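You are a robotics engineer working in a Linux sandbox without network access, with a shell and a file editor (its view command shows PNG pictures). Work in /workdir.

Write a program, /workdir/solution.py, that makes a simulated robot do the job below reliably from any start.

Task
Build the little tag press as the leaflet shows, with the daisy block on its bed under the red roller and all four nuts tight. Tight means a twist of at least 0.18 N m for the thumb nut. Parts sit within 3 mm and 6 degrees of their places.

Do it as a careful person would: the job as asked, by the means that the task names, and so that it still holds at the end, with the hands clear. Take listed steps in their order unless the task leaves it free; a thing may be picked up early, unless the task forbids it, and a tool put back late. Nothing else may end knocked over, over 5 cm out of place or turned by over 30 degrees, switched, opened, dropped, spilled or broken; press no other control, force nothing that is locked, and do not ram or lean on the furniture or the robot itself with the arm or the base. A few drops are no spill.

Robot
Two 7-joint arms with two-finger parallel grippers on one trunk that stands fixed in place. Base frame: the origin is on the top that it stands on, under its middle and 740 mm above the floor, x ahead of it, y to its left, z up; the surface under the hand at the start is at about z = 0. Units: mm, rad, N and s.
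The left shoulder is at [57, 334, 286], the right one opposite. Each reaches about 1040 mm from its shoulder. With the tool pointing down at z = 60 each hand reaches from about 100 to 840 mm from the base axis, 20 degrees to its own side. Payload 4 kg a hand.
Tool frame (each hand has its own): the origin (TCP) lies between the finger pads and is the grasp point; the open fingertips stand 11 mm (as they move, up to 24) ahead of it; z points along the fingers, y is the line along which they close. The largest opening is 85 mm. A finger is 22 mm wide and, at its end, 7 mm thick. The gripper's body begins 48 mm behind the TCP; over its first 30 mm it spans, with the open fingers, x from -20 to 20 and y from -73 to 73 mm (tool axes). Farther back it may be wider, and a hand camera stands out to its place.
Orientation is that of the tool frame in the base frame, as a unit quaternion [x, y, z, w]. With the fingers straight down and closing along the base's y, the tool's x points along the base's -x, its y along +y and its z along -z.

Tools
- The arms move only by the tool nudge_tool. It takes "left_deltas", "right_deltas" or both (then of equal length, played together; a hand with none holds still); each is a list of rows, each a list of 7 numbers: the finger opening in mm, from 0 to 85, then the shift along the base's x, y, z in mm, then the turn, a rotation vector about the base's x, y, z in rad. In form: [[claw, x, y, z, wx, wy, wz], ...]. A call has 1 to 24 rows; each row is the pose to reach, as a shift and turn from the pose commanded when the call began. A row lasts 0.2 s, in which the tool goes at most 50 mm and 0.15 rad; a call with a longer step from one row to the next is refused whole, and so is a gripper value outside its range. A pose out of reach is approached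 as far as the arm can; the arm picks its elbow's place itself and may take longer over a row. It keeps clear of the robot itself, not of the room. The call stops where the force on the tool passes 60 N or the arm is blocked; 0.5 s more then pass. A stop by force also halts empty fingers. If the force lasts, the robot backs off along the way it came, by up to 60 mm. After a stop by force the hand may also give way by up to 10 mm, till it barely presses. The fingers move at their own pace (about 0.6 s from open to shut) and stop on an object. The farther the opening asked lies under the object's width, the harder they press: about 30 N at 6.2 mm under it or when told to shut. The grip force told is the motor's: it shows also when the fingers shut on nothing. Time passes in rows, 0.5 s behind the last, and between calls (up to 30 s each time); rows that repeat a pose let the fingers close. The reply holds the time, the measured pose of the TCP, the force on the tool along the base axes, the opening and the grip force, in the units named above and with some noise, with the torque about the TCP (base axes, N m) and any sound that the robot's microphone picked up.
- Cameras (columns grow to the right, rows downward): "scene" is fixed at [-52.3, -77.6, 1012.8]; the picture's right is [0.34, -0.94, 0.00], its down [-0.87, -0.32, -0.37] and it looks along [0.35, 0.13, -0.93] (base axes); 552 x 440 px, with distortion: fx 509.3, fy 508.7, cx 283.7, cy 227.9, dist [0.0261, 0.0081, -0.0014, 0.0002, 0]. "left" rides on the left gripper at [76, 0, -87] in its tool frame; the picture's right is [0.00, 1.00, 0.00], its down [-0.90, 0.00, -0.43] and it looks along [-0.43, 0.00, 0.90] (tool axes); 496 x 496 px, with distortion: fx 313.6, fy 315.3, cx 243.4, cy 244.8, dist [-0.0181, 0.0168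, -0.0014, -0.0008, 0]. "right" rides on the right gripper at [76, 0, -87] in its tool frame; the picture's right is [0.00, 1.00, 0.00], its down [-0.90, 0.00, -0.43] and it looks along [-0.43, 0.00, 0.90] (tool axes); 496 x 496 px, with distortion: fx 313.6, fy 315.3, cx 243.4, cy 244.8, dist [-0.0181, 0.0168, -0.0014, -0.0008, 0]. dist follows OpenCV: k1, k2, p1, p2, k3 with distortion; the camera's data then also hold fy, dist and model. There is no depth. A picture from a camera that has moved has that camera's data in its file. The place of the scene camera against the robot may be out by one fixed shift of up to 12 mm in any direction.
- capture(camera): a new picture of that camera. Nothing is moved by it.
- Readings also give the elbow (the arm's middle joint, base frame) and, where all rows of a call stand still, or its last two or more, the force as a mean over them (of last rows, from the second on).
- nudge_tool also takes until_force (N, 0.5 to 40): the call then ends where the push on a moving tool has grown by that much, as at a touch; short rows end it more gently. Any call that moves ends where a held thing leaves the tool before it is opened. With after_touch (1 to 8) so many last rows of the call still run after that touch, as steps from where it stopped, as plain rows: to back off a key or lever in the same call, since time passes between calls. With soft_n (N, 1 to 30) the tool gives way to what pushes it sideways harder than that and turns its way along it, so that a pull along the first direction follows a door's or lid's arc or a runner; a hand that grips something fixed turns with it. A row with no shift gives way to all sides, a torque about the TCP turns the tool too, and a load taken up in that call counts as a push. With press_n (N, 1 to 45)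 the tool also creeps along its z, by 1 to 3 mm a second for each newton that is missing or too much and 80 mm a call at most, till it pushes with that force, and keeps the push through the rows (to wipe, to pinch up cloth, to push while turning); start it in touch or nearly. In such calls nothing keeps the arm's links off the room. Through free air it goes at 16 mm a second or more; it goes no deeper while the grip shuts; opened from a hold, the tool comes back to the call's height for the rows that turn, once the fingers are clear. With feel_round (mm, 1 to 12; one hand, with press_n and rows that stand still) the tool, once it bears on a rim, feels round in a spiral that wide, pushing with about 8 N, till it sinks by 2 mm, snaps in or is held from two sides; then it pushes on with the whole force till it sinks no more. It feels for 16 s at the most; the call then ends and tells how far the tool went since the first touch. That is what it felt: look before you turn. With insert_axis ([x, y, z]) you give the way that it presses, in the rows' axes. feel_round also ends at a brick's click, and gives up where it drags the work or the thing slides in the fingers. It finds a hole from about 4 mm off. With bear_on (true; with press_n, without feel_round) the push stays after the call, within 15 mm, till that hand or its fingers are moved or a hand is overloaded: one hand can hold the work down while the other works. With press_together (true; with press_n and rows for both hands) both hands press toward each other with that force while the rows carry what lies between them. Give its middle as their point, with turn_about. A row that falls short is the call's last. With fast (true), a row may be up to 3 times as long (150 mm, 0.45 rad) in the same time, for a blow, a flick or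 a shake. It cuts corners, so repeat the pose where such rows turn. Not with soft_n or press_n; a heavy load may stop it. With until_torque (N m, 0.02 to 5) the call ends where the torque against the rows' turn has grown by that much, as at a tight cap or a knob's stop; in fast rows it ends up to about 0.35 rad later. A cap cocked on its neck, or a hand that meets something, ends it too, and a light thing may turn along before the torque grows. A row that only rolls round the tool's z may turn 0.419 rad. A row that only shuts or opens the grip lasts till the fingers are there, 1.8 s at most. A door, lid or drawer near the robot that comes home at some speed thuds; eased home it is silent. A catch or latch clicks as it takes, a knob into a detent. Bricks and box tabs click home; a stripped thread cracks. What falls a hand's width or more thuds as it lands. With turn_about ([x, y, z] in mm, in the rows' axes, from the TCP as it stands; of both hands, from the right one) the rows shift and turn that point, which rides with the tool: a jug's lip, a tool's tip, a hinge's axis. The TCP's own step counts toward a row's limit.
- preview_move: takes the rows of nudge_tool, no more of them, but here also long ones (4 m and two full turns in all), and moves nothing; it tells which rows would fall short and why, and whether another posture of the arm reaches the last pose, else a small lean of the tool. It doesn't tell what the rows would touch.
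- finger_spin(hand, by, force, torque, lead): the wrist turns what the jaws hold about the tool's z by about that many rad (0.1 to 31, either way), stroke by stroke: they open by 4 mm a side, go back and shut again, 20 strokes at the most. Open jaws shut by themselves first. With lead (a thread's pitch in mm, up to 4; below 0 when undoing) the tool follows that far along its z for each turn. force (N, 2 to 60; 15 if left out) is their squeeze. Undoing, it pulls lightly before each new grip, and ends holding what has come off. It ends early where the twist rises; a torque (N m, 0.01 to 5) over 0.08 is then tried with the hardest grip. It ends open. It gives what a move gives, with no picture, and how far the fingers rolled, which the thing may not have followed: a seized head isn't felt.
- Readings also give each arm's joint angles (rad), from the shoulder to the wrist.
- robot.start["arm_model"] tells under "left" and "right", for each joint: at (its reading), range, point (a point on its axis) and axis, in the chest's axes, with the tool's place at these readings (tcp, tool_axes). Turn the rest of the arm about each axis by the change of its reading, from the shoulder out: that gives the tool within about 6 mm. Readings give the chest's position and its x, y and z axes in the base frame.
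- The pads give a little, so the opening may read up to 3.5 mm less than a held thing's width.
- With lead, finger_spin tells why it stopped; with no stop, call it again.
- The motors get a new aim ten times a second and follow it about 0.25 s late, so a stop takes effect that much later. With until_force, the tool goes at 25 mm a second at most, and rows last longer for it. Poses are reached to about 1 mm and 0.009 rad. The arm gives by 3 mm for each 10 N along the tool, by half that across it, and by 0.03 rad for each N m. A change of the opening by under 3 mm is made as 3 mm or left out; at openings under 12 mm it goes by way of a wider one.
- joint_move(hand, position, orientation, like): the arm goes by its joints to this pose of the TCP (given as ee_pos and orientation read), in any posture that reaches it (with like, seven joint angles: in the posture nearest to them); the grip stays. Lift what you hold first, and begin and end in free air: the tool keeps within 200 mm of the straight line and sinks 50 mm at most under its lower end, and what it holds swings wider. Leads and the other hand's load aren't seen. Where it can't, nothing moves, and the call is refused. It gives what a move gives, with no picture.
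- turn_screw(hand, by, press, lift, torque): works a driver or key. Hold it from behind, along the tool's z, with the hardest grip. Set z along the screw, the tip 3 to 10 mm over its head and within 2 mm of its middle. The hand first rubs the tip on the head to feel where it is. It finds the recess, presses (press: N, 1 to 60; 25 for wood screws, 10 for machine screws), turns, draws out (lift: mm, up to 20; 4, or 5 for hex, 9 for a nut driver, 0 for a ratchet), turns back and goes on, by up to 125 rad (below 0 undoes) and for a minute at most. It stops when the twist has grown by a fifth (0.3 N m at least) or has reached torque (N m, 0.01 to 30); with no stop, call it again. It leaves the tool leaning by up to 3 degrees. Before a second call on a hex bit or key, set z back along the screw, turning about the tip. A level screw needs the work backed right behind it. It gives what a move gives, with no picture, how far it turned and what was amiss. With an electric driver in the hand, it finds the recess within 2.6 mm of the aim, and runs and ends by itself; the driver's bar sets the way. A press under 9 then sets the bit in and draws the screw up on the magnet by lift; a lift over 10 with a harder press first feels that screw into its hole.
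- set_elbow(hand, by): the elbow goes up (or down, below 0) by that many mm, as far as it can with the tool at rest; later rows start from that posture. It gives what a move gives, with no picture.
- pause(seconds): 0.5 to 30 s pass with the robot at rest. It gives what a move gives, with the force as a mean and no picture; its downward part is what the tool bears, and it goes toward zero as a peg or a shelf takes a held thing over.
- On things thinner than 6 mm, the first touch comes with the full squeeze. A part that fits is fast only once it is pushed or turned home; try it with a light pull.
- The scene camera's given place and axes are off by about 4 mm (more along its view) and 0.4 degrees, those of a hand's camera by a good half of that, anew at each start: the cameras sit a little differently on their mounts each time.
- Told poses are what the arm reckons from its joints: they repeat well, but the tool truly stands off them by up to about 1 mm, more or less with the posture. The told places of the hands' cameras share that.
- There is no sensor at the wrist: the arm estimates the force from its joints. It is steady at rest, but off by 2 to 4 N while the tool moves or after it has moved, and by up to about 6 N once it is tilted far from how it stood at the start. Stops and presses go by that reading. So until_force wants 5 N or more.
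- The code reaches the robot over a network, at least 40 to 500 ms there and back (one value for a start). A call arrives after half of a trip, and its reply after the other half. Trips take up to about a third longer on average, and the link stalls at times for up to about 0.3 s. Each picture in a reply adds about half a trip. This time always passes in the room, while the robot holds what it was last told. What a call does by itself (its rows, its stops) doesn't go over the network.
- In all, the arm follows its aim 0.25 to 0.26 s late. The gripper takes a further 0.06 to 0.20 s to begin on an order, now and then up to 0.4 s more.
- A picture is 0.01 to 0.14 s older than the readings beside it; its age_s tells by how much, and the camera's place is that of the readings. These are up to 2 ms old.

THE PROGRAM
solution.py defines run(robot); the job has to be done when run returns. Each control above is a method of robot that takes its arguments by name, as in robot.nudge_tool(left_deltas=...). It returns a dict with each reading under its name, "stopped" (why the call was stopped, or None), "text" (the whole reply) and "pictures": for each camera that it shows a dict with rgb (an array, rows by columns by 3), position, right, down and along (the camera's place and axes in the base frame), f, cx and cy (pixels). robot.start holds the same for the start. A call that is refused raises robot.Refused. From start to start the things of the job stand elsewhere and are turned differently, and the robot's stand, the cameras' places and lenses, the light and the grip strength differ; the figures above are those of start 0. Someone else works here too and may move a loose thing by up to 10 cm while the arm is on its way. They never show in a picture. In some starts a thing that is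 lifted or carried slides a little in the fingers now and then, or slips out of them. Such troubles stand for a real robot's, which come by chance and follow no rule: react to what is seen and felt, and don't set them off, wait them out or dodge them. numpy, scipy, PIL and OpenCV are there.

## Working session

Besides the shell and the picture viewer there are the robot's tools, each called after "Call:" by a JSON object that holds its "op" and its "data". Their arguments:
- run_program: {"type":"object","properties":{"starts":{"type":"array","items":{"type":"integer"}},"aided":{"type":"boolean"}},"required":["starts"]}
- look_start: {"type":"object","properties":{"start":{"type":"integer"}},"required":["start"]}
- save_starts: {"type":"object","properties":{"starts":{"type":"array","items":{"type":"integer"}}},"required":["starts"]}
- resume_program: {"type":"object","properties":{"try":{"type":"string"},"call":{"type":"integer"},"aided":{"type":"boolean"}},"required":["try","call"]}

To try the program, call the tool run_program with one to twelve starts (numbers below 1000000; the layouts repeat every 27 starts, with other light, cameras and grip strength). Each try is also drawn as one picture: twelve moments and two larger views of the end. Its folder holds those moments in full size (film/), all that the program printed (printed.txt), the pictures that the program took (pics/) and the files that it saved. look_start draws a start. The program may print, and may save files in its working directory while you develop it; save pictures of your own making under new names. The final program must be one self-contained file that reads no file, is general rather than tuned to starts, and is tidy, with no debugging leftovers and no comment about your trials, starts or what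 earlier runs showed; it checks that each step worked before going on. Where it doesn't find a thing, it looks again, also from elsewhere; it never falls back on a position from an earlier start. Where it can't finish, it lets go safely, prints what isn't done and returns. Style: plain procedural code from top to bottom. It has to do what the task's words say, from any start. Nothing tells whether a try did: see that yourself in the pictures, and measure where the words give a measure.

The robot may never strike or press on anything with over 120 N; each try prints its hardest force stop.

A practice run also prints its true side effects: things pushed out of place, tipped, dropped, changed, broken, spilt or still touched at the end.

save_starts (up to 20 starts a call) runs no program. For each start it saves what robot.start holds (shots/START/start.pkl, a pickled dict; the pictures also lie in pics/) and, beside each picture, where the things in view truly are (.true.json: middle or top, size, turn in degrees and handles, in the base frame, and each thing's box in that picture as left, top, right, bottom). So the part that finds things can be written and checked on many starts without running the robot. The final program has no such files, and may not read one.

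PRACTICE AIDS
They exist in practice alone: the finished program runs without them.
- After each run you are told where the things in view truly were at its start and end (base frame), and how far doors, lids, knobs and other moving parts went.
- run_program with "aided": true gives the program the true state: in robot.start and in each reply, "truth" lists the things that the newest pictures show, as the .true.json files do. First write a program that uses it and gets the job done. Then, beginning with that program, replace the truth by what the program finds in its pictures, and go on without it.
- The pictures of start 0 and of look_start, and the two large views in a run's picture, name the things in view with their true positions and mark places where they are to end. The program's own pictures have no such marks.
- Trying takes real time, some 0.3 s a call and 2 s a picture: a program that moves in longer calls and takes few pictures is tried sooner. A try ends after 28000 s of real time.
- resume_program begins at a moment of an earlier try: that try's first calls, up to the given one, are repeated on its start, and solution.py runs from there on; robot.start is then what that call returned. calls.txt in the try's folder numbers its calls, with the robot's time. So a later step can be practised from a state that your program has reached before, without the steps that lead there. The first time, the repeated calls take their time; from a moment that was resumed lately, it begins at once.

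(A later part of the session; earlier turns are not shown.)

```bash
cd /workdir && cat src/g_grips.py
```

```text
# ---------------------------------------------------------------- choosing grips

X, Y = np.eye(3)[:2]

# The leaflet's steps: the kind of part and its seats in the base plate's frame.
STEPS = [
    ("frame", [flat(0, b * STUD[1], 0, 17) for b in BOTH]),
    ("steel", [flat(0, 0, PI / 2, 37)]),
    ("bed", [flat(0, 0, 0, 52)]),
    ("daisy", [flat(0, 0, 0, 62)]),
    ("bearing", [flat(0, b * STUD[1], 0, 47) for b in BOTH]),
    ("rubber", [flat(0, 0, PI / 2, 96)]),
    ("pressure", [flat(0, b * STUD[1], 0, 97.5) for b in BOTH]),
    ("bar", [flat(0, b * STUD[1], 0, 117) for b in BOTH]),
    ("nut", [flat(a * STUD[0], b * STUD[1], 0, 127) for a, b in ((1, 1), (-1, -1), (1, -1), (-1, 1))]),
]

# The height of a part's origin at which it begins to engage with the press.
ENTRY = {"frame": 138, "steel": 123, "bed": 60, "daisy": 66, "bearing": 117, "rubber": 123, "pressure": 117,
         "bar": 138, "nut": 138}

# Grips from above that leave the fingers room on the press: closing line, width, where the fingertips are,
# how far above its seat the part has to be let go, and a cost for a weak hold.
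SEAT_GRIPS = {
    "frame": [(X, 74, (0, 0, 75), 0, 0)], "steel": [(Y, 29, (0, 0, -10), 0, 0)], "rubber": [(Y, 32, (0, 0, -10), 0, 0)],
    "bed": [*((Y, 56, (a * 66, 0, 1.5), 5, 0) for a in BOTH), *((Y, 56, (a * 81, 0, 1.5), 0, 9) for a in BOTH),
            (X, 57, (0, 0, 10.7), 0, 14)],
    "daisy": [(X, 50, (0, 0, 6), 0, 0)], "bearing": [(Y, 22, (0, 0, 36), 0, 0)],
    "pressure": [(Y, 22, (0, 0, 10.5), 3.5, 0)], "bar": [(Y, 16, (0, 0, 2), 0, 0)],
    "nut": [(X, 26, (0, 0, 4), 5, 0)],
}

# Pinches that serve from any side, to fetch a part or to stand it up: closing line, width and the point held.
PINCHES = {
    "frame": [*((X, 74, (0, 0, z)) for z in (48, 62, 80)), (Y, 16, (24, 0, 85)), (Y, 16, (-24, 0, 85))],
    "steel": [(Y, 29, (0, 0, 0))], "rubber": [(Y, 32, (0, 0, 0))],
    "bed": [(Y, 56, (x, 0, 5)) for x in (0, -30, 30)], "daisy": [(X, 50, (0, 0, 8)), (Y, 38, (0, 0, 8))],
    "bearing": [(Y, 22, (0, 0, 28)), (X, 30, (0, 0, 28))], "pressure": [(Y, 22, (0, 0, 10)), (X, 30, (0, 0, 10))],
    "bar": [(X, 74, (0, 0, 5)), *((Y, 16, (x, 0, 5)) for x in (0, -18, 18))],
    "nut": [(X, 26, (0, 0, 10))],
}

# The sides on which a part can lie, besides its foot.
SIDES_DOWN = {"frame": [(0, 1, 0.06), X], "steel": [], "rubber": [], "bed": [UP, X], "daisy": [UP, X, Y],
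              "bearing": [Y, X, UP], "pressure": [Y, X, UP], "bar": [Y], "nut": [UP, Y]}

# The height of a roller's axis on the wooden rest.
ON_REST = {"steel": 21, "rubber": 21.7}

BACK_OFF = 70
RELAY_COST = 25


def resting_poses(kind):
    turns = [pose(turn=Rotation.align_vectors([-UP], [down])[0].as_rotvec()) for down in (-UP, *SIDES_DOWN[kind])]
    return [raised(turn, -apply(turn, MODELS[kind]["corners"])[:, 2].min()) for turn in turns]


def likely_poses(kind, place=None):
    """A part's resting poses on the table and on the rollers' rest; near the press also on its plate and its bed."""
    levels = [0]
    if place is not None and np.all(np.abs(apply(inverse(state["press"]), place)[:2]) < (120, 90)):
        levels += [16] + [62] * any(shape is MODELS["bed"] for shape, _ in press_things())
    rests = [raised(rest, level) for level in levels for rest in resting_poses(kind)]
    return rests + [pose(ON_REST[kind] * UP)] if kind in ON_REST else rests


def brought_to_rest(kind, frame):
    """A fitted pose without the turns that a symmetric part can't show, and exactly at rest where it nearly is."""
    shape, turn = MODELS[kind], frame[:3, :3]
    if kind in ON_REST:
        side = unit(np.cross(UP, turn[:, 0]))
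        turn = np.column_stack([turn[:, 0], side, np.cross(turn[:, 0], side)])
    elif kind == "nut":
        side = unit(np.cross(UP, turn[:, 2] + 1e-6 * X))
        turn = np.column_stack([side, np.cross(turn[:, 2], side), turn[:, 2]])
    elif kind == "bar" and turn[2, 2] < 0:
        turn = turn * (1, -1, -1)
    if max(turn[2, :2], key=abs) > 0:
        turn = turn * (-1, -1, 1)
    middle = apply(frame, shape["middle"])
    frame = pose(middle, Rotation.from_matrix(turn).as_rotvec()) @ pose(-shape["middle"])
    for rest in likely_poses(kind, middle):
        height = apply(rest, shape["middle"])[2]
        if turn[2] @ rest[2, :3] > np.cos(min(0.14, 3 / shape["radius"])) and -6 < middle[2] - height < 3:
            return pose((*middle[:2], height), np.cross(turn @ rest[2, :3], UP)) @ pose(-middle) @ frame
    return frame


def stands_upright(part):
    """Whether a part stands as it is to sit in the press."""
    return part["pose"][2, 2] > np.cos(0.03)


def grip_pose(closing, approach, width, tips):
    result = pose(tips - fingertip(width) * approach)
    result[:3, :3] = np.column_stack([np.cross(closing, approach), closing, approach])
    return result


def bite(skin, grip, width):
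    """How far within the pads' borders they bear on a part, given as points of its surface."""
    local = apply(inverse(grip), skin)
    inside = np.minimum(11 - np.abs(local[:, 0]), fingertip(width) - local[:, 2])
    widest = np.abs(local[:, 1]) > np.abs(local[inside > 0, 1]).max(initial=width / 2 - 0.5) - 0.3
    return inside[widest].max(initial=0) if np.abs(local[inside > 0, 1]).max(initial=0) < width / 2 + 1 else 0


def pinches(kind):
    """The pinches that hold a part well and keep the hand clear of it, as (tool pose, width, cost).

    A slanting pinch on a small part may also reach as far into its corner as both sides allow.
    """
    shape, rows = MODELS[kind], []
    angles = np.radians(np.add.outer((0, 90, 180, 270), (0, 10, 20, 35, 45, 55, 70, 80))).ravel()
    body, skin = np.pad(shape["cloud"], ((0, 0), (0, 1))), surface(shape["solids"], 1.5)
    for (closing, width, point), a, angle in itertools.product(PINCHES[kind], BOTH, angles):
        approach = apply(pose(turn=closing * angle), -UP)
        reaches = [point + depth * approach for depth in (-4, -1, 2, 5, 10)]
        if shape["radius"] < 25 and np.abs(approach).max() < 0.9:
            corner = shape["half"] - 1.3 - 11 * np.abs(np.cross(closing, approach))
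            reaches.append(shape["middle"] + np.sign(approach.round(3)) * corner)
        for tips in reaches:
            grip = grip_pose(a * closing, approach, width, tips)
            held = bite(skin, grip, width)
            if held > 2 and hand_gap(grip, body, [half[2:] for half in hand_boxes(width)]) > 4:
                shallow = 0.7 * max(0, 7 - (tips - point) @ approach) + 2 * max(0, 4.5 - held)
                rows.append((grip, width, 3 + shallow + 0.12 * np.linalg.norm(point - shape["middle"])))
    return rows


@functools.cache
def grips(kind):
    """All grips on a kind of part: tool poses in its frame, widths, costs, letting-go heights (-1: no seat grip)."""
    rows = [(grip_pose(a * closing, -UP, width, np.array(tips)), width, cost, above)
            for closing, width, tips, above, cost in SEAT_GRIPS[kind] for a in BOTH]
    rows += [(*pinch, -1) for pinch in pinches(kind)]
    turns = [flat(0, 0, k * PI / 6) for k in range(6 if kind == "nut" else 1)]
    return [np.array(column) for column in zip(*((turn @ grip, *rest) for turn in turns for grip, *rest in rows))]


def backed_off(tool, length=BACK_OFF):
    return tool @ pose((0, 0, -length))


def open_width(width):
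    return min(85, width + 13)


def strain(hand, *tools):
    """A cost for how near these poses bring the arm to its limits; infinite where one is out of reach."""
    slack = np.min([postures(hand, each)[2] for each in tools], axis=0)
    return np.where(slack > 0.04, 30 * np.maximum(0.3 - slack, 0) + 2 * np.maximum(0.6 - slack, 0), np.inf)


def reach_costs(kind, place):
    """For each hand and grip, the cost of using it on a part at this place, not counting things in the way."""
    poses, widths, base_costs, _ = grips(kind)
    tools, costs = place @ poses, np.full((len(HANDS), len(poses)), np.inf)
    tilt = np.arccos(np.clip(-tools[:, 2, 2], -1, 1))
    usable = (tilt < 1.03) & (np.abs(tools[:, 2, 1]) < 0.45)
    for width in np.unique(widths):
        usable[widths == width] &= lowest(tools[widths == width], width) > 0.9
    for row, hand in enumerate(HANDS if usable.any() else ()):
        some = tools[usable]
        costs[row, usable] = (base_costs + 5 * tilt)[usable] + strain(hand, some, backed_off(some), raised(some, 40))
    return costs


def grip_gap(hand, tool, width, room):
    """The least clearance of the hand on its way in to a grip and up from it."""
    tools = np.array([*(backed_off(tool, length) for length in (0, 15, 40, BACK_OFF)), tool, raised(tool, 30)])
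    gaps = []
    for each, elbow, opening in zip(tools, postures(hand, tools)[1], [open_width(width)] * 4 + [width] * 2):
        gaps.append(clearance(hand, each, elbow, opening, room))
        if gaps[-1] < 0.3:
            break
    return min(gaps)


def seat_choices(hand, kind, seat, in_hand):
    """The equal ways round in which a held part can go into its seat, as (cost, seat), the best first."""
    turns = 12 if kind == "nut" else 2
    seats = np.array([seat @ flat(0, 0, 2 * PI * k / turns) for k in range(turns)])
    tools = state["press"] @ seats @ inverse(in_hand)
    costs = strain(hand, tools, raised(tools, max(ENTRY[kind], 130) + 30 - seat[2, 3]))
    room = obstacles(hand, state["fixed"])
    gaps = np.array([clearance(hand, tool, elbow, 85, room) for tool, elbow in zip(tools, postures(hand, tools)[1])])
    costs += np.where(gaps > 8, 0.2 * np.maximum(30 - gaps, 0), np.inf)
    return [(costs[k], seats[k]) for k in np.argsort(costs) if np.isfinite(costs[k])]


def relay_places(part, place, away_from=None):
    """Poses on a few bare spots of the table, well apart, in which a part can be set down."""
    shape = MODELS[part["kind"]]
    points = np.vstack([apply(frame, thing["cloud"])[:, :2] for thing, frame in known_things(part)])
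    free = np.minimum(state["bare"], cKDTree(points).query(GROUND[..., :2], distance_upper_bound=100)[0])
    spots = GROUND[::4, ::4][free[::4, ::4] > 20]
    stands = [flat(0, 0, yaw) @ pose(-apply(rest, shape["middle"]) * (1, 1, 0)) @ rest for yaw in np.arange(12) * PI / 6
              for rest in resting_poses(part["kind"]) if rest[2, 2] > place[2, 2] - 0.97]
    footprints = [np.unique(np.round(apply(stand, shape["cloud"]) * (0.1, 0.1, 0)), axis=0) * 10 for stand in stands]
    rooms = np.array([free[cell_of(spots[:, None] + footprint)].min(1) for footprint in footprints])
    costs = np.linalg.norm(spots - state["press"][:3, 3], axis=1) + 0.5 * np.linalg.norm(spots - place[:3, 3], axis=1)
    costs += 4 * np.maximum(200 - spots[:, 0], 0) - 5 * np.minimum(rooms, 70).mean(0)
    costs[rooms.max(0) < 15] = np.inf
    if away_from is not None:
        costs[np.linalg.norm(spots - away_from, axis=1) < 170] = np.inf
    left, right = (np.maximum(np.abs(np.linalg.norm((spots - shoulder(hand))[:, :2], axis=1) - 470) - 170, 0)
                   for hand in HANDS)
    places = []
    for awkward in (left + right, left, left + right, right) * 3:
        k = np.argmin(costs + 4 * awkward)
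        if np.isfinite(costs[k]):
            places += [pose(spots[k]) @ stand for stand, room in zip(stands, rooms[:, k]) if room >= 15]
            costs[np.linalg.norm(spots - spots[k], axis=1) < 80] = np.inf
    return places


def cheapest_chain(costs, seat_costs, direct):
    """The cheapest way from place 0 to the seat, as its cost and its (place, grip) pairs.

    costs holds, for each place, the cost of each grip there; seat_costs that of seating with each grip.
    Unless direct, the part is set down at least once.
    """
    value = seat_costs
    for _ in range(4):
        to_go = (costs + value).min(1) + RELAY_COST
        to_go[0] = np.inf
        by_table = (costs + to_go[:, None]).min(0)
        value = np.minimum(seat_costs, by_table)
    totals = costs[0] + (value if direct else by_table)
    chain = [(0, totals.argmin())]
    while len(chain) < 12:
        grip = chain[-1][1]
        if seat_costs[grip] <= by_table[grip] and (direct or len(chain) > 1):
            break
        place = (costs[:, grip] + to_go).argmin()
        chain += [(place, grip), (place, (costs[place] + value).argmin())]
    return totals.min(), chain


def finished_press():
    return [(MODELS[kind], state["press"] @ seat) for kind, seats in STEPS for seat in seats]


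def seating_costs(kind, seat):
    """For each hand and grip, the cost of putting a part into this seat with it. With no seat, any grip will do."""
    poses, _, _, heights = grips(kind)
    if seat is None:
        return np.zeros(len(HANDS) * len(poses))
    return np.array([min([cost for cost, _ in seat_choices(hand, kind, seat, inverse(grip))], default=np.inf)
                     if height >= 0 else np.inf for hand in HANDS for grip, height in zip(poses, heights)])


def plan_grip(part, seat, relays=(), direct=True, in_the_way=()):
    """How best to take a part and, where it can't go straight to its seat, at which relay to set it down. Or None."""
    kind = part["kind"]
    poses, widths, _, heights = grips(kind)
    places = [part["pose"], *relays]
    rooms = [{hand: obstacles(hand, [*known_things(part), *more]) for hand in HANDS}
             for more in (in_the_way, finished_press())]
    seat_costs = seating_costs(kind, seat)
    costs = np.array([reach_costs(kind, place).ravel() for place in places])
    checked = np.zeros(costs.shape, bool)
    for hand, tool in part["failed"]:
        alike = np.linalg.norm(((places[0] @ poses - tool) * (60, 60, 60, 0.3))[:, :3], axis=(1, 2)) < 12
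        costs[0].reshape(len(HANDS), -1)[HANDS.index(hand), alike] += 12
    while True:
        total, chain = cheapest_chain(costs, seat_costs, direct)
        unchecked = [link for link in chain if not checked[link]]
        if np.isinf(total) or not unchecked:
            break
        if len(places) > 1 and not checked[0].any():
            unchecked = [(0, grip) for grip in np.flatnonzero(np.isfinite(costs[0]))]
        for place, grip in unchecked:
            hand, k = HANDS[grip // len(poses)], grip % len(poses)
            gap = grip_gap(hand, places[place] @ poses[k], widths[k], rooms[min(place, 1)][hand])
            costs[place, grip] += 0.8 * max(12 - gap, 0) if gap > (5 if place else 0.3) else np.inf
            costs[place, grip] += 1.5 * (place == 0 and hand != state["hand"])
            checked[place, grip] = True
    if np.isinf(total):
        return None
    row, k = divmod(chain[0][1], len(poses))
    return {"cost": total, "part": part, "from": places[0], "relay": places[chain[1][0]] if len(chain) > 1 else None,
            "hand": HANDS[row], "grip": poses[k], "width": widths[k], "let go": heights[k]}


def crowding(points, room, reach):
    """How far, on average, things come within reach of these points."""
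    return np.maximum(reach - room[1].query(points, distance_upper_bound=reach)[0], 0).mean()


def plan_slide(part):
    """How shut fingers can slide a part to where there is more room: a hand, its pose on the part and a shift."""
    shape, rooms = MODELS[part["kind"]], {hand: obstacles(hand, known_things(part)) for hand in HANDS}
    cloud, middle = apply(part["pose"], shape["cloud"]), apply(part["pose"], shape["middle"])
    top = cloud[np.linalg.norm(cloud - middle - 100 * UP, axis=1).argmin()]
    above = middle + np.outer((20, 60, 100, 140), UP)
    spokes = lifted(circle(16), 2, 0)
    shifts = [shift for length in (35, 70) for shift in length * spokes if on_table(middle + 2 * shift)]
    shifts.sort(key=lambda shift: crowding(above + shift, rooms["left"], 150) + 150 * max(
        crowding(cloud + share * shift + 6 * UP, rooms["left"], 6) for share in (0.25, 0.5, 0.75, 1)))
    turns = [pointing_down(*top, yaw) @ pose(turn=lean * Y)
             for lean, yaw in itertools.product((0, -0.2, 0.2), np.arange(24) * PI / 12)]
    for shift in shifts[:8]:
        choices = []
        for hand, tool in itertools.product(HANDS, backed_off(np.array(turns), fingertip(0))):
            tools = np.array([tool, *(pose(share * shift) @ backed_off(tool, length)
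                                      for share in (0, 0.5, 1) for length in (8, BACK_OFF))])
            if np.isfinite(cost := strain(hand, tools).max()):
                gap = min(clearance(hand, each, elbow, 0, rooms[hand])
                          for each, elbow in zip(tools, postures(hand, tools)[1]))
                choices += [(cost - min(gap, 15) + 40 * tool[2, 2], hand, tool, shift)] * int(gap > 2)
        if choices:
            return min(choices, key=lambda choice: choice[0])[1:]
    return None
```

```bash
cd /workdir && cat lg.py rv.py | head -70; python lg.py 030_start116 20 240 'way |TRUTH|press|load' | cut -c1-200
```

```text
"""compact log view: python lg.py RUN first_call last_call [regex to drop]"""
import sys,re
run,a,b=sys.argv[1],int(sys.argv[2]),int(sys.argv[3]);drop=sys.argv[4] if len(sys.argv)>4 else 'zzzz'
for l in open(f'runs/{run}/log.txt'):
    m=re.match(r'\s*(\d+)\s+(\d+) (.*)',l)
    if not m: print(l.rstrip()[:200]);continue
    if a<=int(m[1])<=b and not re.search(drop,m[3]):
        t=re.sub(r'-?\d+\.\d*',lambda x:(f'{float(x[0]):.2f}'.rstrip('0').rstrip('.') if abs(float(x[0]))<1 else f'{float(x[0]):.1f}'.removesuffix('.0')),m[3])
        t=re.sub(r'\s+',' ',t).replace('[ ','[').replace(' ]',']').replace("{'stopped': ",'').replace('np.float64','')
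        print(m[1],m[2] if 'SLIP' in t or '==' in t else '',re.sub(r"'stopped in row \d+ \(\w+ hand\): (.{32}).*",r'\1',t)[:200])
"""review a run offline"""
import pickle,sys,glob,json,numpy as np,cv2
exec(''.join(open(f).read() for f in sorted(glob.glob('src/[a-y]_*.py'))))
np.set_printoptions(suppress=True,linewidth=200)
def note(*a): print(*[np.round(x,2) if isinstance(x,(float,np.floating,np.ndarray)) else x for x in a])
def vec(m): return np.r_[m[:3,3],np.degrees(Rotation.from_matrix(m[:3,:3]).as_rotvec())]
def keep(*a): pass
def records(run):
    out=[]
    with open(f'runs/{run}/views.pkl','rb') as f:
        while True:
            try: out.append(pickle.load(f))
            except EOFError: return out
def get_views(run,mount=None):
    V={}
    for r in records(run):
        if r['tag']=='view': V[r['call']]=r['view']
    mounts={v['hand']:inverse(v['tool'])@v['camera'] for v in V.values()}
    files=sorted((f for f in glob.glob(f'runs/{run}/pics/*.png') if not f.split('/')[-1].startswith('000_')),key=lambda f:int(f.split('/')[-1].split('_')[0]))
    files=[f for f in files if 'scene' not in f][-len(V):]
    for (c,v),file in zip(V.items(),files):
        if np.allclose(inverse(v['tool'])@v['camera'],MOUNT): v['camera']=v['tool']@mounts[v['hand']]
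        v['file']=file;v['call']=c
    return V
def wake(v):
    if 'rgb' not in v:
        v['rgb']=cv2.imread(v['file'])[:,:,::-1].copy();v['image']=cv2.GaussianBlur(v['rgb'].astype(np.float32),(0,0),0.7)
        v['blockers']=[(finger_solids(v['opening']),v['tool'])]
    return v
def restore(run,call=None,step=None):
    import zlib
    fs=sorted(glob.glob(f'runs/{run}/state*.bin'),key=lambda f:int(f.split('_')[-1][:-4]))
    f=[f for f in fs if (int(f.split('_')[-1][:-4])<=call if step is None else f'state{step}_' in f)][-1]
    s,_,_=pickle.loads(zlib.decompress(open(f,'rb').read()))
    s['fixed']=[(MODELS[k],f) for k,f in s['fixed']];s['bare']=np.float32(s['bare']);state.update(s);state['reply']={}
    if call:
        R=[r for r in records(run) if r['tag']!='view' and r['call']<=call]
        if R: state.update(press=R[-1]['press'],parts=R[-1]['parts'],load=R[-1]['load'])
def fake_pose(h,tool,opening=85):
    j,e,r=postures(h,tool)
    state['reply'].update({h+'_ee_pos':tool[:3,3].tolist(),h+'_orientation':Rotation.from_matrix(tool[:3,:3]).as_quat().tolist(),h+'_elbow':e[0],h+'_joint angles':j[0],h+'_opening':opening})
def overlay(v,things,centre=None,half=248,size=496,gamma=0.8,label=''):
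    wake(v);th=[(MODELS[k] if isinstance(k,str) else k,p) for k,p in things]
    u=np.array([248,248.]) if centre is None else project(v,np.array(centre,float))
    s=size/(2*half);M=np.array([[s,0,size/2-s*u[0]],[0,s,size/2-s*u[1]]])
    im=cv2.warpAffine(v['rgb'][:,:,::-1],M,(size,size),flags=cv2.INTER_CUBIC)
    im=(255*(im/255.)**gamma).astype(np.uint8)
    for i,(sh,p) in enumerate(th):
        e=visible_edges(v,sh,p,th[:i]+th[i+1:])
        if not len(e): continue
        px=project(v,edge_points(e,p,v['camera'][:3,3])[0])@M[:,:2].T+M[:,2]
        for q in px: cv2.circle(im,(int(q[0]*8),int(q[1]*8)),7,[(0,255,0),(255,255,0),(0,255,255)][i%3],-1,cv2.LINE_AA,3)
    cv2.putText(im,label or str(v.get('call')),(4,16),0,0.55,(0,0,255),2)
    return im
def sheet(ims,n,name='/tmp/s.png'):
    while len(ims)%n: ims=ims+[ims[0]*0]
    cv2.imwrite(name,np.vstack([np.hstack(ims[i:i+n]) for i in range(0,len(ims),n)]))
if __name__=='__main__':
    run=sys.argv[1];V=get_views(run);R=records(run);ims=[]
    for c in sys.argv[2:]:
23  mount left [[76.8, -0.3, -87.4], [76.8, -0.3, -87.3], [76.8, -0.31, -87.3]]
23  mount right [[78.6, 0.65, -84.5], [78.6, 0.69, -84.5], [78.6, 0.65, -84.5]]
23  leaflet [(74, [475, 101, 3]), (33, [140, 182, 178]), (31, [152, -204, -177])]
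23  found frame [(0.71, [391, -46, 149]), (0.68, [400, 305, 40])]
23  found rubber [(0.49, [263, 485, 18])]
23  found steel [(0.39, [289, 418, 17]), (0.19, [445, -297, 104])]
23  found bed [(0.68, [420, -258, 105])]
23  found daisy [(0.45, [194, -327, -14]), (0.26, [266, 444, 22])]
23  found bearing [(0.66, [121, 227, 9]), (0.58, [211, -149, 71])]
23  found nut [(0.76, [300, -141, -0]), (0.7, [150, -243, -0]), (0.67, [568, -145, -0]), (0.66, [295, -39, -0])]
23  found bar [(0.63, [175, 331, 13]), (0.58, [211, -77, 22])]
25  ######## step 1 frame cpu 26
25 106 == plan frame left 0.21 [391.1 -45.7 -0 0 0 148.5] [0 0 89.7 127.3 -127.3 0] False
27  confirm frame [-0.11 -2.4 -0.02 0 -0 0.23] 0.72 0.82
28  at grip [-0.71 0.17 0.22 -0.31 0.09 0.07] [-0.4 -1.2 0.4]
29  gripped 74 35
30  gauge frame [0.08 -0.03 0.04 -0.03 -0.13 0.27] [-1.4 0.03 2.1 0.02 0.55 -0] 0.88
35  elbow up 40.1 [-48.1 -52 35.8] [-0.27 -0.23 0.33 -0.08 -0.06 0.12] 1.7
35  TEST DROP [90.1 -150.1 49.3 8.6 29.2 150.6]
36 124 SLIPPED [373.4 -71.9 49.4] None}
45  elbow up 47.7 [-77.1 -28 42.9] [0.26 -0.2 -0.18 0.1 0.03 -0.11] 1.7
48  hunt frame 2 [(0.28, [386, -46, 14, -88, -38, 36]), (0.21, [313, 23, 14, -45, 103, -97])]
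48  clumps [[357.4, -19.9, 32]]
50  elbow up 47.6 [-71.9 -38.8 44] [0.26 -0.15 -0.1 0 -0 0] 1.7
57  identify frame 42 [(439, 0.83, [387, -44, 15, -76, -38, 31]), (438, 0.83, [387, -44, 15, -76, -38, 31]), (438, 0.83, [387, -44, 15, -76, -38, 31])]
57 158 == plan frame left 0.66 [400.2 304.5 -0 0 0 40] [0 0 89.7 127.3 -127.3 0] False
59  confirm frame [-0.92 -0.41 -0.02 0 0 -0.39] 0.74 0.84
60  at grip [-0.4 0.17 -0.18 -0.16 0.2 -0.03] [-0.7 -0.9 1.5]
61  gripped 74 35.2
62  gauge frame [0.25 -0.11 0.04 0.06 -0.2 -0.36] [-1.4 0.12 2.1 0.06 0.53 0.27] 0.78
68  hover [-0.02 -0.97 135.9 -0.27 0.13 0.25]
70  hover [0.87 0.15 130.9 0.2 -0.29 -0.02]
73  move ends the force on the tool changed by
74  down [0.02 -0.6 16.5 0.03 -0.14 0.02] [-1.2 0 1]
77  hover [0.32 0.2 136.7 0.02 -0.07 0.24]
79  hover [0.26 0.11 130.3 0.01 -0.1 -0.55]
82  move ends the force on the tool changed by
83  down [0.18 0.23 17 0.25 -0.1 0.13] [-1.2 -1.5 1.2]
86  hover [-0.93 -0.65 136.5 -0.19 0.33 -0.06]
88  hover [0.07 0.63 130.7 0.15 -0.01 0.36]
91  move ends the force on the tool changed by
92  down [0.68 -0.06 16.9 0.45 -0.33 0.19] [-1.2 0.6 0.6]
95  hover [-1 -0.46 136.5 -0.21 0.23 -0.31]
97  hover [-0.82 -0.61 129.6 -0.26 0.24 -0.32]
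99  move ends the force on the tool changed by
99  down [0.37 1.7 121.5 0.33 -0.15 0.25] [-0.1 -0.7 -1.6]
101  put away
105  set down [-0.33 0.06 0.18 -0.04 0.03 -0.1]
108 244 == plan frame left 0.41 [210 -20 0 0 0 0] [0 0 89.7 127.3 -127.3 0] False
110  confirm frame [0.01 -0.16 -0.02 0 -0 -0.53] 0.82 0.91
111  at grip [0.15 -0.32 -0.28 -0.16 0.32 -0.28] [-0.3 -0.8 0.7]
112  gripped 74 35.1
113  gauge frame [0.05 -0.08 0.04 0.02 -0.26 -0.03] [-1 0.02 1.7 0.01 0.33 -0.1] 0.86
119  hover [0.62 -0.95 136.9 0.05 -0.33 -0.16]
121  hover [-0.31 0.63 130.3 0.04 0.3 -0.06]
124  move ends the force on the tool changed by
125  down [0.58 -0.82 17.7 -0.12 -0.2 0.09] [-1.7 -1.5 1.4]
128  hover [0.33 0.8 136.9 -0.06 -0.2 0.08]
130  hover [-0.52 -0.02 130.1 0.34 0.24 -0.34]
133  move ends the force on the tool changed by
134  down [-0.28 -0.58 16.9 0.03 -0.08 -0.19] [-0.5 -1.2 0]
137  hover [0.6 0.16 136.9 0.03 -0.11 0.22]
139  hover [0.48 0.27 129.9 0 -0.13 0.31]
142  move ends the force on the tool changed by
143  down [-0.1 -0.32 16.9 0.52 0.04 -0.18] [-0.1 0.7 -0.9]
146  hover [-0.06 0.88 136.5 0.41 -0.21 -0.3]
148  hover [0.68 -0.53 129.9 -0.45 0.11 -0.15]
151  move ends the force on the tool changed by
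152  down [-0.11 -0.17 16.4 0.09 -0.1 0.21] [-0.4 -2.2 -1.2]
154  put away
158  set down [0.14 -0.18 0.03 0.21 -0.25 -0.25]
161 325 == plan frame left 0.77 [210 -20 0 0 0 0] [0 0 89.7 127.3 127.3 0] False
166  confirm frame [-0.43 0.65 -0.01 -0 0 -0.2] 0.78 0.84
167  at grip [-0.45 -0.13 -0.29 0 -0.16 0.03] [-0.4 -0.6 0.3]
168  gripped 74 34.7
169  gauge frame [0.26 0.12 0.03 0.26 -0.23 0.27] [-1.1 -0.04 1.7 -0.04 0.37 0.04] 0.77
172   heard None
172 342 SLIPPED [216.4 -16.1 72.8] the held thing left the tool; th
179  hunt frame 2 [(0.69, [211, -20, -0, 0, -0, -1])]
187  identify frame 34 [(592, 0.91, [210, -20, 0, 0, 0, -1]), (590, 0.91, [210, -20, -0, -0, -0, 179]), (590, 0.91, [210, -20, 0, -0, -0, 179])]
187 366 == plan frame left 0.74 [210 -20.4 0 0 0 -0.72] [0 0 89.7 127.3 127.3 0] False
194  confirm frame [-0.64 0.96 -0.01 -0 0 0.41] 0.76 0.83
195  at grip [0.62 -0.1 0.31 -0.24 0.08 -0.09] [-0.4 -0.5 2.1]
196  gripped 74 34.5
197  gauge frame [-0.15 0.03 0.03 -0.02 -0.14 0.11] [-1.2 -0.02 1.9 -0.09 0.53 0.12] 0.8
206  hover [-0.15 0.2 137.3 0.23 -0.1 0.15]
208  hover [-0.31 -0.25 130.1 -0.2 0.26 0.19]
211  move ends the force on the tool changed by
212  down [0.41 0.04 16 -0.11 -0.29 0.3] [-0.5 -0.3 -0.5]
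215  hover [0.08 -0.44 136.7 -0.11 -0.03 0.09]
217  hover [-1.3 0.9 129.4 0.28 0.4 -0.43]
220  move ends the force on the tool changed by
221  down [0.75 0.74 16.2 -0.1 0.07 0.35] [-1 -0.2 -0.9]
224  hover [0.45 -0.72 136.7 -0.12 0.15 -0.1]
226  hover [0.32 0.5 130.2 0.31 -0.25 -0.26]
230  move ends the force on the tool changed by
230  down [-0.11 1.7 0.99 0.29 0.08 -0.26] [0.4 0.3 -1.1]
235  in seat frame [-0.75 0.12 -0.92 -0.09 0.17 -0.19] 0.84
235  ######## step 2 frame cpu 59
235 452 == plan frame left 90.9 [386.7 -43.7 14.8 -76 -38.4 31.3] [0 -9.7 48 -69.3 69.3 69.3] [433.2 -55 14.2 -54.2 -93.9 88.4]
237  confirm frame [-7.8 -2.1 -9.5 -0.35 2.6 -0.29] 0.34 0.77
237 457 == plan frame left 88.7 [387.9 -56.1 14.8 -76.7 -36.6 29.1] [0 -9.7 48 -69.3 69.3 69.3] [433.2 -55 14.2 -54.2 -93.9 88.4]
239  confirm frame [-2.5 -0.34 -0.13 -0.27 2 -0.22] 0.4 0.75
240  at grip [-0.3 0.33 -0.66 -0.15 -0.43 -0.01] [-0.5 -0.4 0.2]
```

```bash
cd /workdir && cat src/e_arm.py src/f_room.py
```

```text
# ---------------------------------------------------------------- the arms

UPPER_ARM, FOREARM, WRIST = 420.8, 314.4, 309.5
SIDE = {"left": 1, "right": -1}
SWIVELS = (0.3, 0.0, 0.6, -0.3)


def shoulder(hand):
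    point = state["start"]["arm_model"][hand]["point"]
    return np.add(state["start"]["chest position"], (point[0][0], point[0][1], point[1][2]))


def euler_angles(matrices):
    return [np.arctan2(matrices[:, 1, 2], matrices[:, 0, 2]), np.arccos(np.clip(matrices[:, 2, 2], -1, 1)),
            np.arctan2(matrices[:, 2, 1], -matrices[:, 2, 0])]


def swivelled(hand, tools, swivel):
    """For tool poses with the elbow swung outward by swivel: joint angles, elbow, and room to the joints' limits."""
    side, root = SIDE[hand], shoulder(hand)
    lines = tools[:, :3, 3] - WRIST * tools[:, :3, 2] - root
    span = np.linalg.norm(lines, axis=1, keepdims=True)
    length, lines = np.clip(span, 150, UPPER_ARM + FOREARM - 1), unit(lines)
    along = (UPPER_ARM ** 2 - FOREARM ** 2 + length ** 2) / (2 * length)
    upward = unit(UP - lines[:, 2:] * lines)
    outward = np.cos(swivel) * upward + np.sin(swivel) * side * np.cross(upward, lines)
    upper = (along * lines + np.sqrt(UPPER_ARM ** 2 - along ** 2) * outward) / UPPER_ARM
    lower = (length * lines - UPPER_ARM * upper) / FOREARM
    hinge = unit(np.cross(upper, lower))
    first = euler_angles(np.stack([np.cross(hinge, upper), hinge, upper], 2))
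    last = euler_angles(np.stack([np.cross(hinge, lower), hinge, lower], 1) @ tools[:, :3, :3] * (-1, -1, 1))
    bend = np.arccos(np.clip((upper * lower).sum(1), -1, 1))
    joints = np.column_stack([*first, bend, *last]) * (-side, 1, side, 1, side, 1, side)
    low, high = np.transpose(state["start"]["arm_model"][hand]["range"])
    stretch = (UPPER_ARM + FOREARM - 8 - span[:, 0]) / 100
    return joints, root + UPPER_ARM * upper, np.minimum(np.minimum(joints - low, high - joints).min(1), stretch)


def postures(hand, tools):
    """The roomiest posture for each tool pose: joint angles, elbow, and room to the limits (below 0: out of reach).

    A wrist that is straight or bent backward counts as at a limit, since it may flip over there.
    """
    tools = np.reshape(tools, (-1, 4, 4))
    joints, elbows, rooms = map(np.array, zip(*(swivelled(hand, tools, swivel) for swivel in SWIVELS)))
    best = np.minimum(rooms, 0.25).argmax(0), np.arange(len(tools))
    bent = joints[1, :, 5] * np.sin(np.maximum(np.abs(joints[1, :, 4]), PI / 2))
    return joints[best], elbows[best], np.min([rooms[best], rooms[1] + 0.2, bent - 0.06], axis=0)


def command(name, **arguments):
    reply = getattr(state["robot"], name)(**arguments)
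    if "left_ee_pos" in reply:
        state["reply"] = reply
        if state["load"] and ("left the tool" in str(reply["stopped"]) or reading(state["hand"], "opening") < 8):
            raise Slipped
    return reply


def reading(hand, name):
    return state["reply"][f"{hand}_{name}"]


def tool_pose(hand):
    return pose(reading(hand, "ee_pos"), Rotation.from_quat(reading(hand, "orientation")).as_rotvec())


def look(hand):
    picture = command("capture", camera=hand)["pictures"][hand]
    return {**hand_view(picture, reading(hand, "ee_pos"), reading(hand, "opening"), state["mount"][hand]), "hand": hand}


def swing_to(hand, tool):
    """Goes by the joints to a pose high in free air. Tells whether the tool came there."""
    try:
        command("joint_move", hand=hand, position=tool[:3, 3].tolist(), like=postures(hand, tool)[0][0].tolist(),
                orientation=Rotation.from_matrix(tool[:3, :3]).as_quat().tolist())
    except state["robot"].Refused:
        return False
    return distance(tool_pose(hand), tool) < 15


def between(start, end, parts):
    """Poses at these parts of the straight way from start to end."""
    turn, shift, attitude = turn_between(start, end), end[:3, 3] - start[:3, 3], pose(-start[:3, 3]) @ start
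    return [pose(start[:3, 3] + shift * part, turn * part) @ attitude for part in parts]


def as_rows(start, poses, claw):
    return [[float(claw), *(goal - start)[:3, 3].tolist(), *turn_between(start, goal).tolist()] for goal in poses]


def in_steps(poses, step, turn):
    """Evenly spaced poses along these corners, at most step mm and turn rad apart."""
    spans = [max(distance(a, b) / step, np.linalg.norm(turn_between(a, b)) / turn, 1e-6)
             for a, b in zip(poses, poses[1:])]
    marks = np.interp(np.linspace(0, sum(spans), int(sum(spans)) + 2)[1:], np.cumsum([0, *spans]), range(len(poses)))
    legs = np.minimum(marks.astype(int), len(spans) - 1)
    return [between(poses[leg], poses[leg + 1], [mark - leg])[0] for leg, mark in zip(legs, marks)]


def move(hand, goals, step=40.0, **options):
    """Goes through these poses in straight lines. Tells whether the tool came to the last one."""
    poses = [tool_pose(hand)]
    poses += in_steps([*poses, *goals], step, 0.125)
    while len(poses) > 1:
        count = 1 + sum(1 for _ in itertools.takewhile(
            lambda tool: np.linalg.norm(turn_between(poses[0], tool)) < 0.9, poses[2:24]))
        rows = as_rows(poses[0], poses[1:count + 1] + [poses[count]], state["claw"][hand])
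        reply = command("nudge_tool", **{hand + "_deltas": rows}, **options)
        poses = poses[count:]
        off = inverse(poses[0]) @ tool_pose(hand)
        if reply["stopped"] or distance(off, pose()) > 5 or np.linalg.norm(turn_between(off, pose())) > 0.06:
            note("move ends", extras(reply), vec(off))  #DEV
            return False
        if not options and step > 30:
            raise_elbow(hand)
    return True


def raise_elbow(hand, allowed=35):
    """Brings the elbow, which sinks as the tool turns, back to its planned height. Tells whether it had sunk."""
    sunk = postures(hand, tool_pose(hand))[1][0, 2] - reading(hand, "elbow")[2]
    if sunk > allowed:
        before = tool_pose(hand), np.array(reading(hand, "elbow")), state["reply"]["t"]  #DEV
        command("set_elbow", hand=hand, by=float(sunk))
        note("elbow up", sunk, np.array(reading(hand, "elbow")) - before[1], vec(inverse(before[0]) @ tool_pose(hand)), state["reply"]["t"] - before[2])  #DEV
    return sunk > allowed


def wrist_flipped(hand):
    return reading(hand, "joint angles")[5] < -0.25


def set_claw(hand, opening):
    state["claw"][hand] = float(np.clip(opening, 0, 85))
    command("nudge_tool", **{hand + "_deltas": [[state["claw"][hand], 0, 0, 0, 0, 0, 0]]})
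    return reading(hand, "opening")


# ---------------------------------------------------------------- keeping clear of things

# The hand behind its fingers, as boxes in the tool frame (x, y and z ranges), mirrored in y.
HAND_BOXES = [((-41, 41), (0, 41), (-160, -72)), ((-58, 0), (0, 23), (-123, -82)), ((0, 103), (0, 19), (-118, -80)),
              ((0, 88), (0, 48), (-181, -132)), ((-49, 49), (0, 49), (-350, -160))]
LINK_RADIUS = 52

# The columns under the shoulders, as spheres, with the margin that the robot keeps from them for open fingers.
COLUMNS = np.array([(60, a * 330, z, 59) for a in BOTH for z in range(0, 330, 20)], float)


def place_of(part):
    return part["pose"] if part["seat"] is None else state["press"] @ part["seat"]


def press_things(but=None):
    built = [part for part in state["parts"] if part["seat"] is not None and part is not but]
    return [(MODELS["base"], state["press"])] + [(MODELS[part["kind"]], place_of(part)) for part in built]


def loose_things(but=None):
    loose = [part for part in state["parts"] if part["seat"] is None and part["pose"] is not None and part is not but]
    return [(MODELS[part["kind"]], part["pose"]) for part in loose]


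def loose_heights(places):
    """How high loose parts may reach under a hand at these places.

    A part may have been shifted since it was seen, and one that isn't found yet may stand anywhere.
    """
    held, heights = state["plan"]["part"] if state["load"] else None, np.full(len(places), 30.0)
    for part in state["parts"]:
        if part["seat"] is None and part is not held:
            corners = apply(pose() if part["pose"] is None else part["pose"], MODELS[part["kind"]]["corners"])
            near = cKDTree(corners[:, :2]).query(places[:, :2])[0] < (np.inf if part["pose"] is None else 190)
            heights = np.maximum(heights, near * corners[:, 2].max())
    return heights


def known_things(but=None):
    return press_things(but) + loose_things(but) + state["fixed"]


def parked(hand):
    return pointing_down(250, SIDE[hand] * 600, 430, SIDE[hand] * 3.6)


def obstacles(hand, things):
    """Spheres (x, y, z, radius) that cover these things and the other arm, which is parked while this one moves."""
    other = HANDS[hand == "left"]
    tool = parked(other)
    joints = [shoulder(other), postures(other, tool)[1][0], apply(tool, (0, 0, -WRIST)), apply(tool, (0, 0, -60))]
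    arm = np.vstack([np.linspace(start, end, 10) for start, end in zip(joints, joints[1:])])
    points = np.vstack([state["fence"], *(apply(frame, shape["cloud"]) for shape, frame in things)])
    spheres = np.vstack([np.c_[points, np.full(len(points), 0.5)], np.c_[arm, np.repeat((60, 60, 105), 10)]])
    return spheres, cKDTree(points)


def around(room, point, reach):
    """The spheres of a room that may lie within reach of a point."""
    spheres, tree = room
    return np.vstack([spheres[tree.query_ball_point(point, reach, return_sorted=False)], spheres[tree.n:]])


@functools.cache
def hand_boxes(opening):
    inner, tip = opening / 2, fingertip(opening)
    boxes = np.array([((-11, 11), (inner, inner + 7.5), (tip - 38, tip)),
                      ((-14, 14), (inner, inner + 21), (tip - 55, tip - 22)),
                      ((-21, 21), (0, min(74, inner + 48)), (-100, tip - 52)), *HAND_BOXES])
    return boxes.mean(2), (boxes[..., 1] - boxes[..., 0]) / 2


def box_gap(points, radii, middles, halves):
    """How near these spheres come to these boxes."""
    outside = np.maximum(np.abs(points[:, None] - middles) - halves, 0)
    return (np.sqrt((outside ** 2).sum(2)) - radii[:, None]).min(initial=30.0)


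def hand_gap(tool, spheres, boxes):
    local = (spheres[:, :3] - tool[:3, 3]) @ tool[:3, :3]
    local[:, 1] = np.abs(local[:, 1])
    near = np.all(np.abs(local - (20, 0, -160)) < (110, 105, 220) + spheres[:, 3:], axis=1)
    return box_gap(local[near], spheres[near, 3], *boxes)


def lowest(tools, opening):
    """The height of the hand's lowest corner, for each tool pose."""
    middles, halves = hand_boxes(opening)
    slopes = tools[..., 2, :3]
    centres = slopes[..., [0, 2]] @ middles[:, [0, 2]].T - np.abs(slopes[..., 1:2]) * middles[:, 1]
    return tools[..., 2, 3] + (centres - np.abs(slopes) @ halves.T).min(-1)


def part_gap(kind, frame, room):
    shape = MODELS[kind]
    spheres = around(room, apply(frame, shape["middle"]), shape["radius"] + 30)
    local = (spheres[:, :3] - frame[:3, 3]) @ frame[:3, :3]
    return box_gap(local, spheres[:, 3], shape["middle"][None], shape["half"][None])


def clearance(hand, tool, elbow, opening, room, load=None):
    """How near the hand, the forearm and a load (its kind, and its pose in the tool frame) come to anything."""
    root, wrist = shoulder(hand), apply(tool, (0, 0, -WRIST))
    upper_arm = [[*(root + part * (elbow - root)), LINK_RADIUS] for part in (0.2, 0.4, 0.6)]
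    spheres = np.vstack([around(room, apply(tool, (0, 0, -160)), 225), upper_arm])
    gripper = [half[:3] for half in hand_boxes(85)]
    gap = min(hand_gap(tool, spheres, hand_boxes(opening)), hand_gap(tool, COLUMNS, gripper))
    spheres = around(room, (elbow + wrist) / 2, 200)
    along = np.clip((spheres[:, :3] - elbow) @ (wrist - elbow) / FOREARM ** 2, 0, 1)[:, None]
    apart = np.linalg.norm(spheres[:, :3] - elbow - along * (wrist - elbow), axis=1) - spheres[:, 3] - LINK_RADIUS
    return min(gap, apart.min(), part_gap(load[0], tool @ load[1], room) if load else gap)


def underside(tools, opening, load):
    """The height of the lowest point of the hand and its load."""
    heights = lowest(tools, opening)
    if load is None:
        return heights
    corners = apply(load[1], MODELS[load[0]]["corners"])
    return np.minimum(heights, tools[..., 2, 3] + (tools[..., 2, :3] @ corners.T).min(-1))


def way_grid(hand, start, goal):
    """Tool poses by progress, height and sidestep: the tool circles its shoulder and turns as its wrist allows."""
    root, ends = shoulder(hand)[:2], (start, goal)
    offsets = np.array([end[:2, 3] for end in ends]) - root
    radii, bearings = np.linalg.norm(offsets, axis=1), np.arctan2(offsets[:, 1], offsets[:, 0])
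    tilts = [Rotation.align_vectors([end[:3, 2]], [-UP])[0] for end in ends]
    yaws = [yaw_of(tilt.inv().as_matrix() @ end[:3, :3]) for tilt, end in zip(tilts, ends)]
    roll = postures(hand, goal)[0][0, 6] - reading(hand, "joint angles")[6]
    expected = bearings[1] - bearings[0] - SIDE[hand] * roll
    turn = expected + wrap(yaws[1] - yaws[0] - expected)
    length = np.hypot(radii[1] - radii[0], radii.max() * (bearings[1] - bearings[0]))
    tipping = (tilts[0].inv() * tilts[1]).magnitude()
    parts = np.linspace(0, 1, 3 + int(max(length / 25, abs(turn) / 0.18, tipping / 0.08)))
    leans = np.outer(1 - parts, tilts[0].as_rotvec()) + np.outer(parts, tilts[1].as_rotvec())
    headings = Rotation.from_rotvec(np.outer(yaws[0] + parts * turn, UP)) * Rotation.from_rotvec((PI, 0, 0))
    grid = np.tile(np.eye(4), (len(parts), len(WAY_HEIGHTS), len(WAY_SIDES), 1, 1))
    grid[..., :3, :3] = (Rotation.from_rotvec(leans) * headings).as_matrix()[:, None, None]
    radius = np.interp(parts, (0, 1), radii)[:, None, None] + WAY_SIDES
    bearing = np.interp(parts, (0, 1), bearings)[:, None, None]
    grid[..., 0, 3], grid[..., 1, 3] = root[0] + radius * np.cos(bearing), root[1] + radius * np.sin(bearing)
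    grid[..., 2, 3] = WAY_HEIGHTS[:, None]
    return grid


def find_way(hand, start, goal, opening, load=None):
    """A clear way between two tool poses, or None. A load is carried low, and away from the table's edge."""
    room, grid = obstacles(hand, known_things()), way_grid(hand, start, goal)
    shape, grid = grid.shape[:3], grid.reshape(-1, 4, 4)
    straight = np.abs(WAY_SIDES).argmin()
    first, last = (np.ravel_multi_index((step, np.abs(WAY_HEIGHTS - end[2, 3]).argmin(), straight), shape)
                   for step, end in ((0, start), (shape[0] - 1, goal)))
    grid[first], grid[last] = start, goal
    joints, elbows, slack = postures(hand, grid)
    heights = underside(grid, opening, load)
    low = heights < 14 + loose_heights(grid[:, :3, 3])
    edgy = np.maximum(1 - state["inland"][cell_of(grid[:, :3, 3])] / 200, 0)
    tolls = 1 + heights * (0.01 + 0.04 * edgy if load else 0.0025) + 20 * np.maximum(0.25 - slack, 0)
    usable = (slack > min(0.05, slack[first], slack[last]) - 0.01) & (heights > min(8, heights[first] - 1))
    nodes, links = np.indices(shape).reshape(3, -1).T, []
    for shift in itertools.product((0, 1), (-1, 0, 1), (-1, 0, 1)):
        source = np.flatnonzero(usable & np.all((nodes + shift >= 0) & (nodes + shift < shape), axis=1))
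        target = np.ravel_multi_index((nodes[source] + shift).T, shape)
        too_low = (low[source] | low[target]) & bool(shift[0] or shift[2])
        allowed = usable[target] & (np.abs(joints[source, 6] - joints[target, 6]) < 4)
        links.append(np.array([np.linalg.norm(shift) * (tolls[target] + 12 * too_low), source, target])[:, allowed])
    lengths, source, target = np.hstack(links)
    graph = csr_matrix((lengths, (source.astype(int), target.astype(int))), (len(grid), len(grid)))
    to_go = dijkstra(graph.T, indices=last)
    gap_at = functools.cache(lambda node: clearance(hand, grid[node], elbows[node], opening, room, load))
    for margin in (22, 10, 3):
        needed = np.min([gap_at(end) - 1 + margin / 220 * np.linalg.norm(grid[:, :3, 3] - grid[end, :3, 3], axis=1)
                         for end in (first, last)], axis=0).clip(0, margin)
        nodes = cheapest_nodes(graph, to_go, first, last, lambda node: gap_at(node) > needed[node])
        if nodes:
            return list(grid[nodes])
    return None


def cheapest_nodes(graph, to_go, first, last, is_clear):
    """An A* search that tests a node for room only when it comes to it."""
    queue, came_from, tried = [(0.0, 0.0, first, None)], {}, set()
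    while queue and last not in came_from:
        _, cost, node, previous = heapq.heappop(queue)
        if node in tried or np.isinf(to_go[node]):
            continue
        tried.add(node)
        if node in (first, last) or is_clear(node):
            came_from[node] = previous
            span = slice(graph.indptr[node], graph.indptr[node + 1])
            for new, length in zip(graph.indices[span].tolist(), graph.data[span].tolist()):
                if new not in tried:
                    heapq.heappush(queue, (cost + length + 1.4 * to_go[new], cost + length, new, node))
    nodes = [last] if last in came_from else []
    while nodes and nodes[-1] != first:
        nodes.append(came_from[nodes[-1]])
    return nodes[::-1]


WAY_HEIGHTS = np.arange(30.0, 500, 22)
WAY_SIDES = np.arange(-250.0, 301, 25)
```

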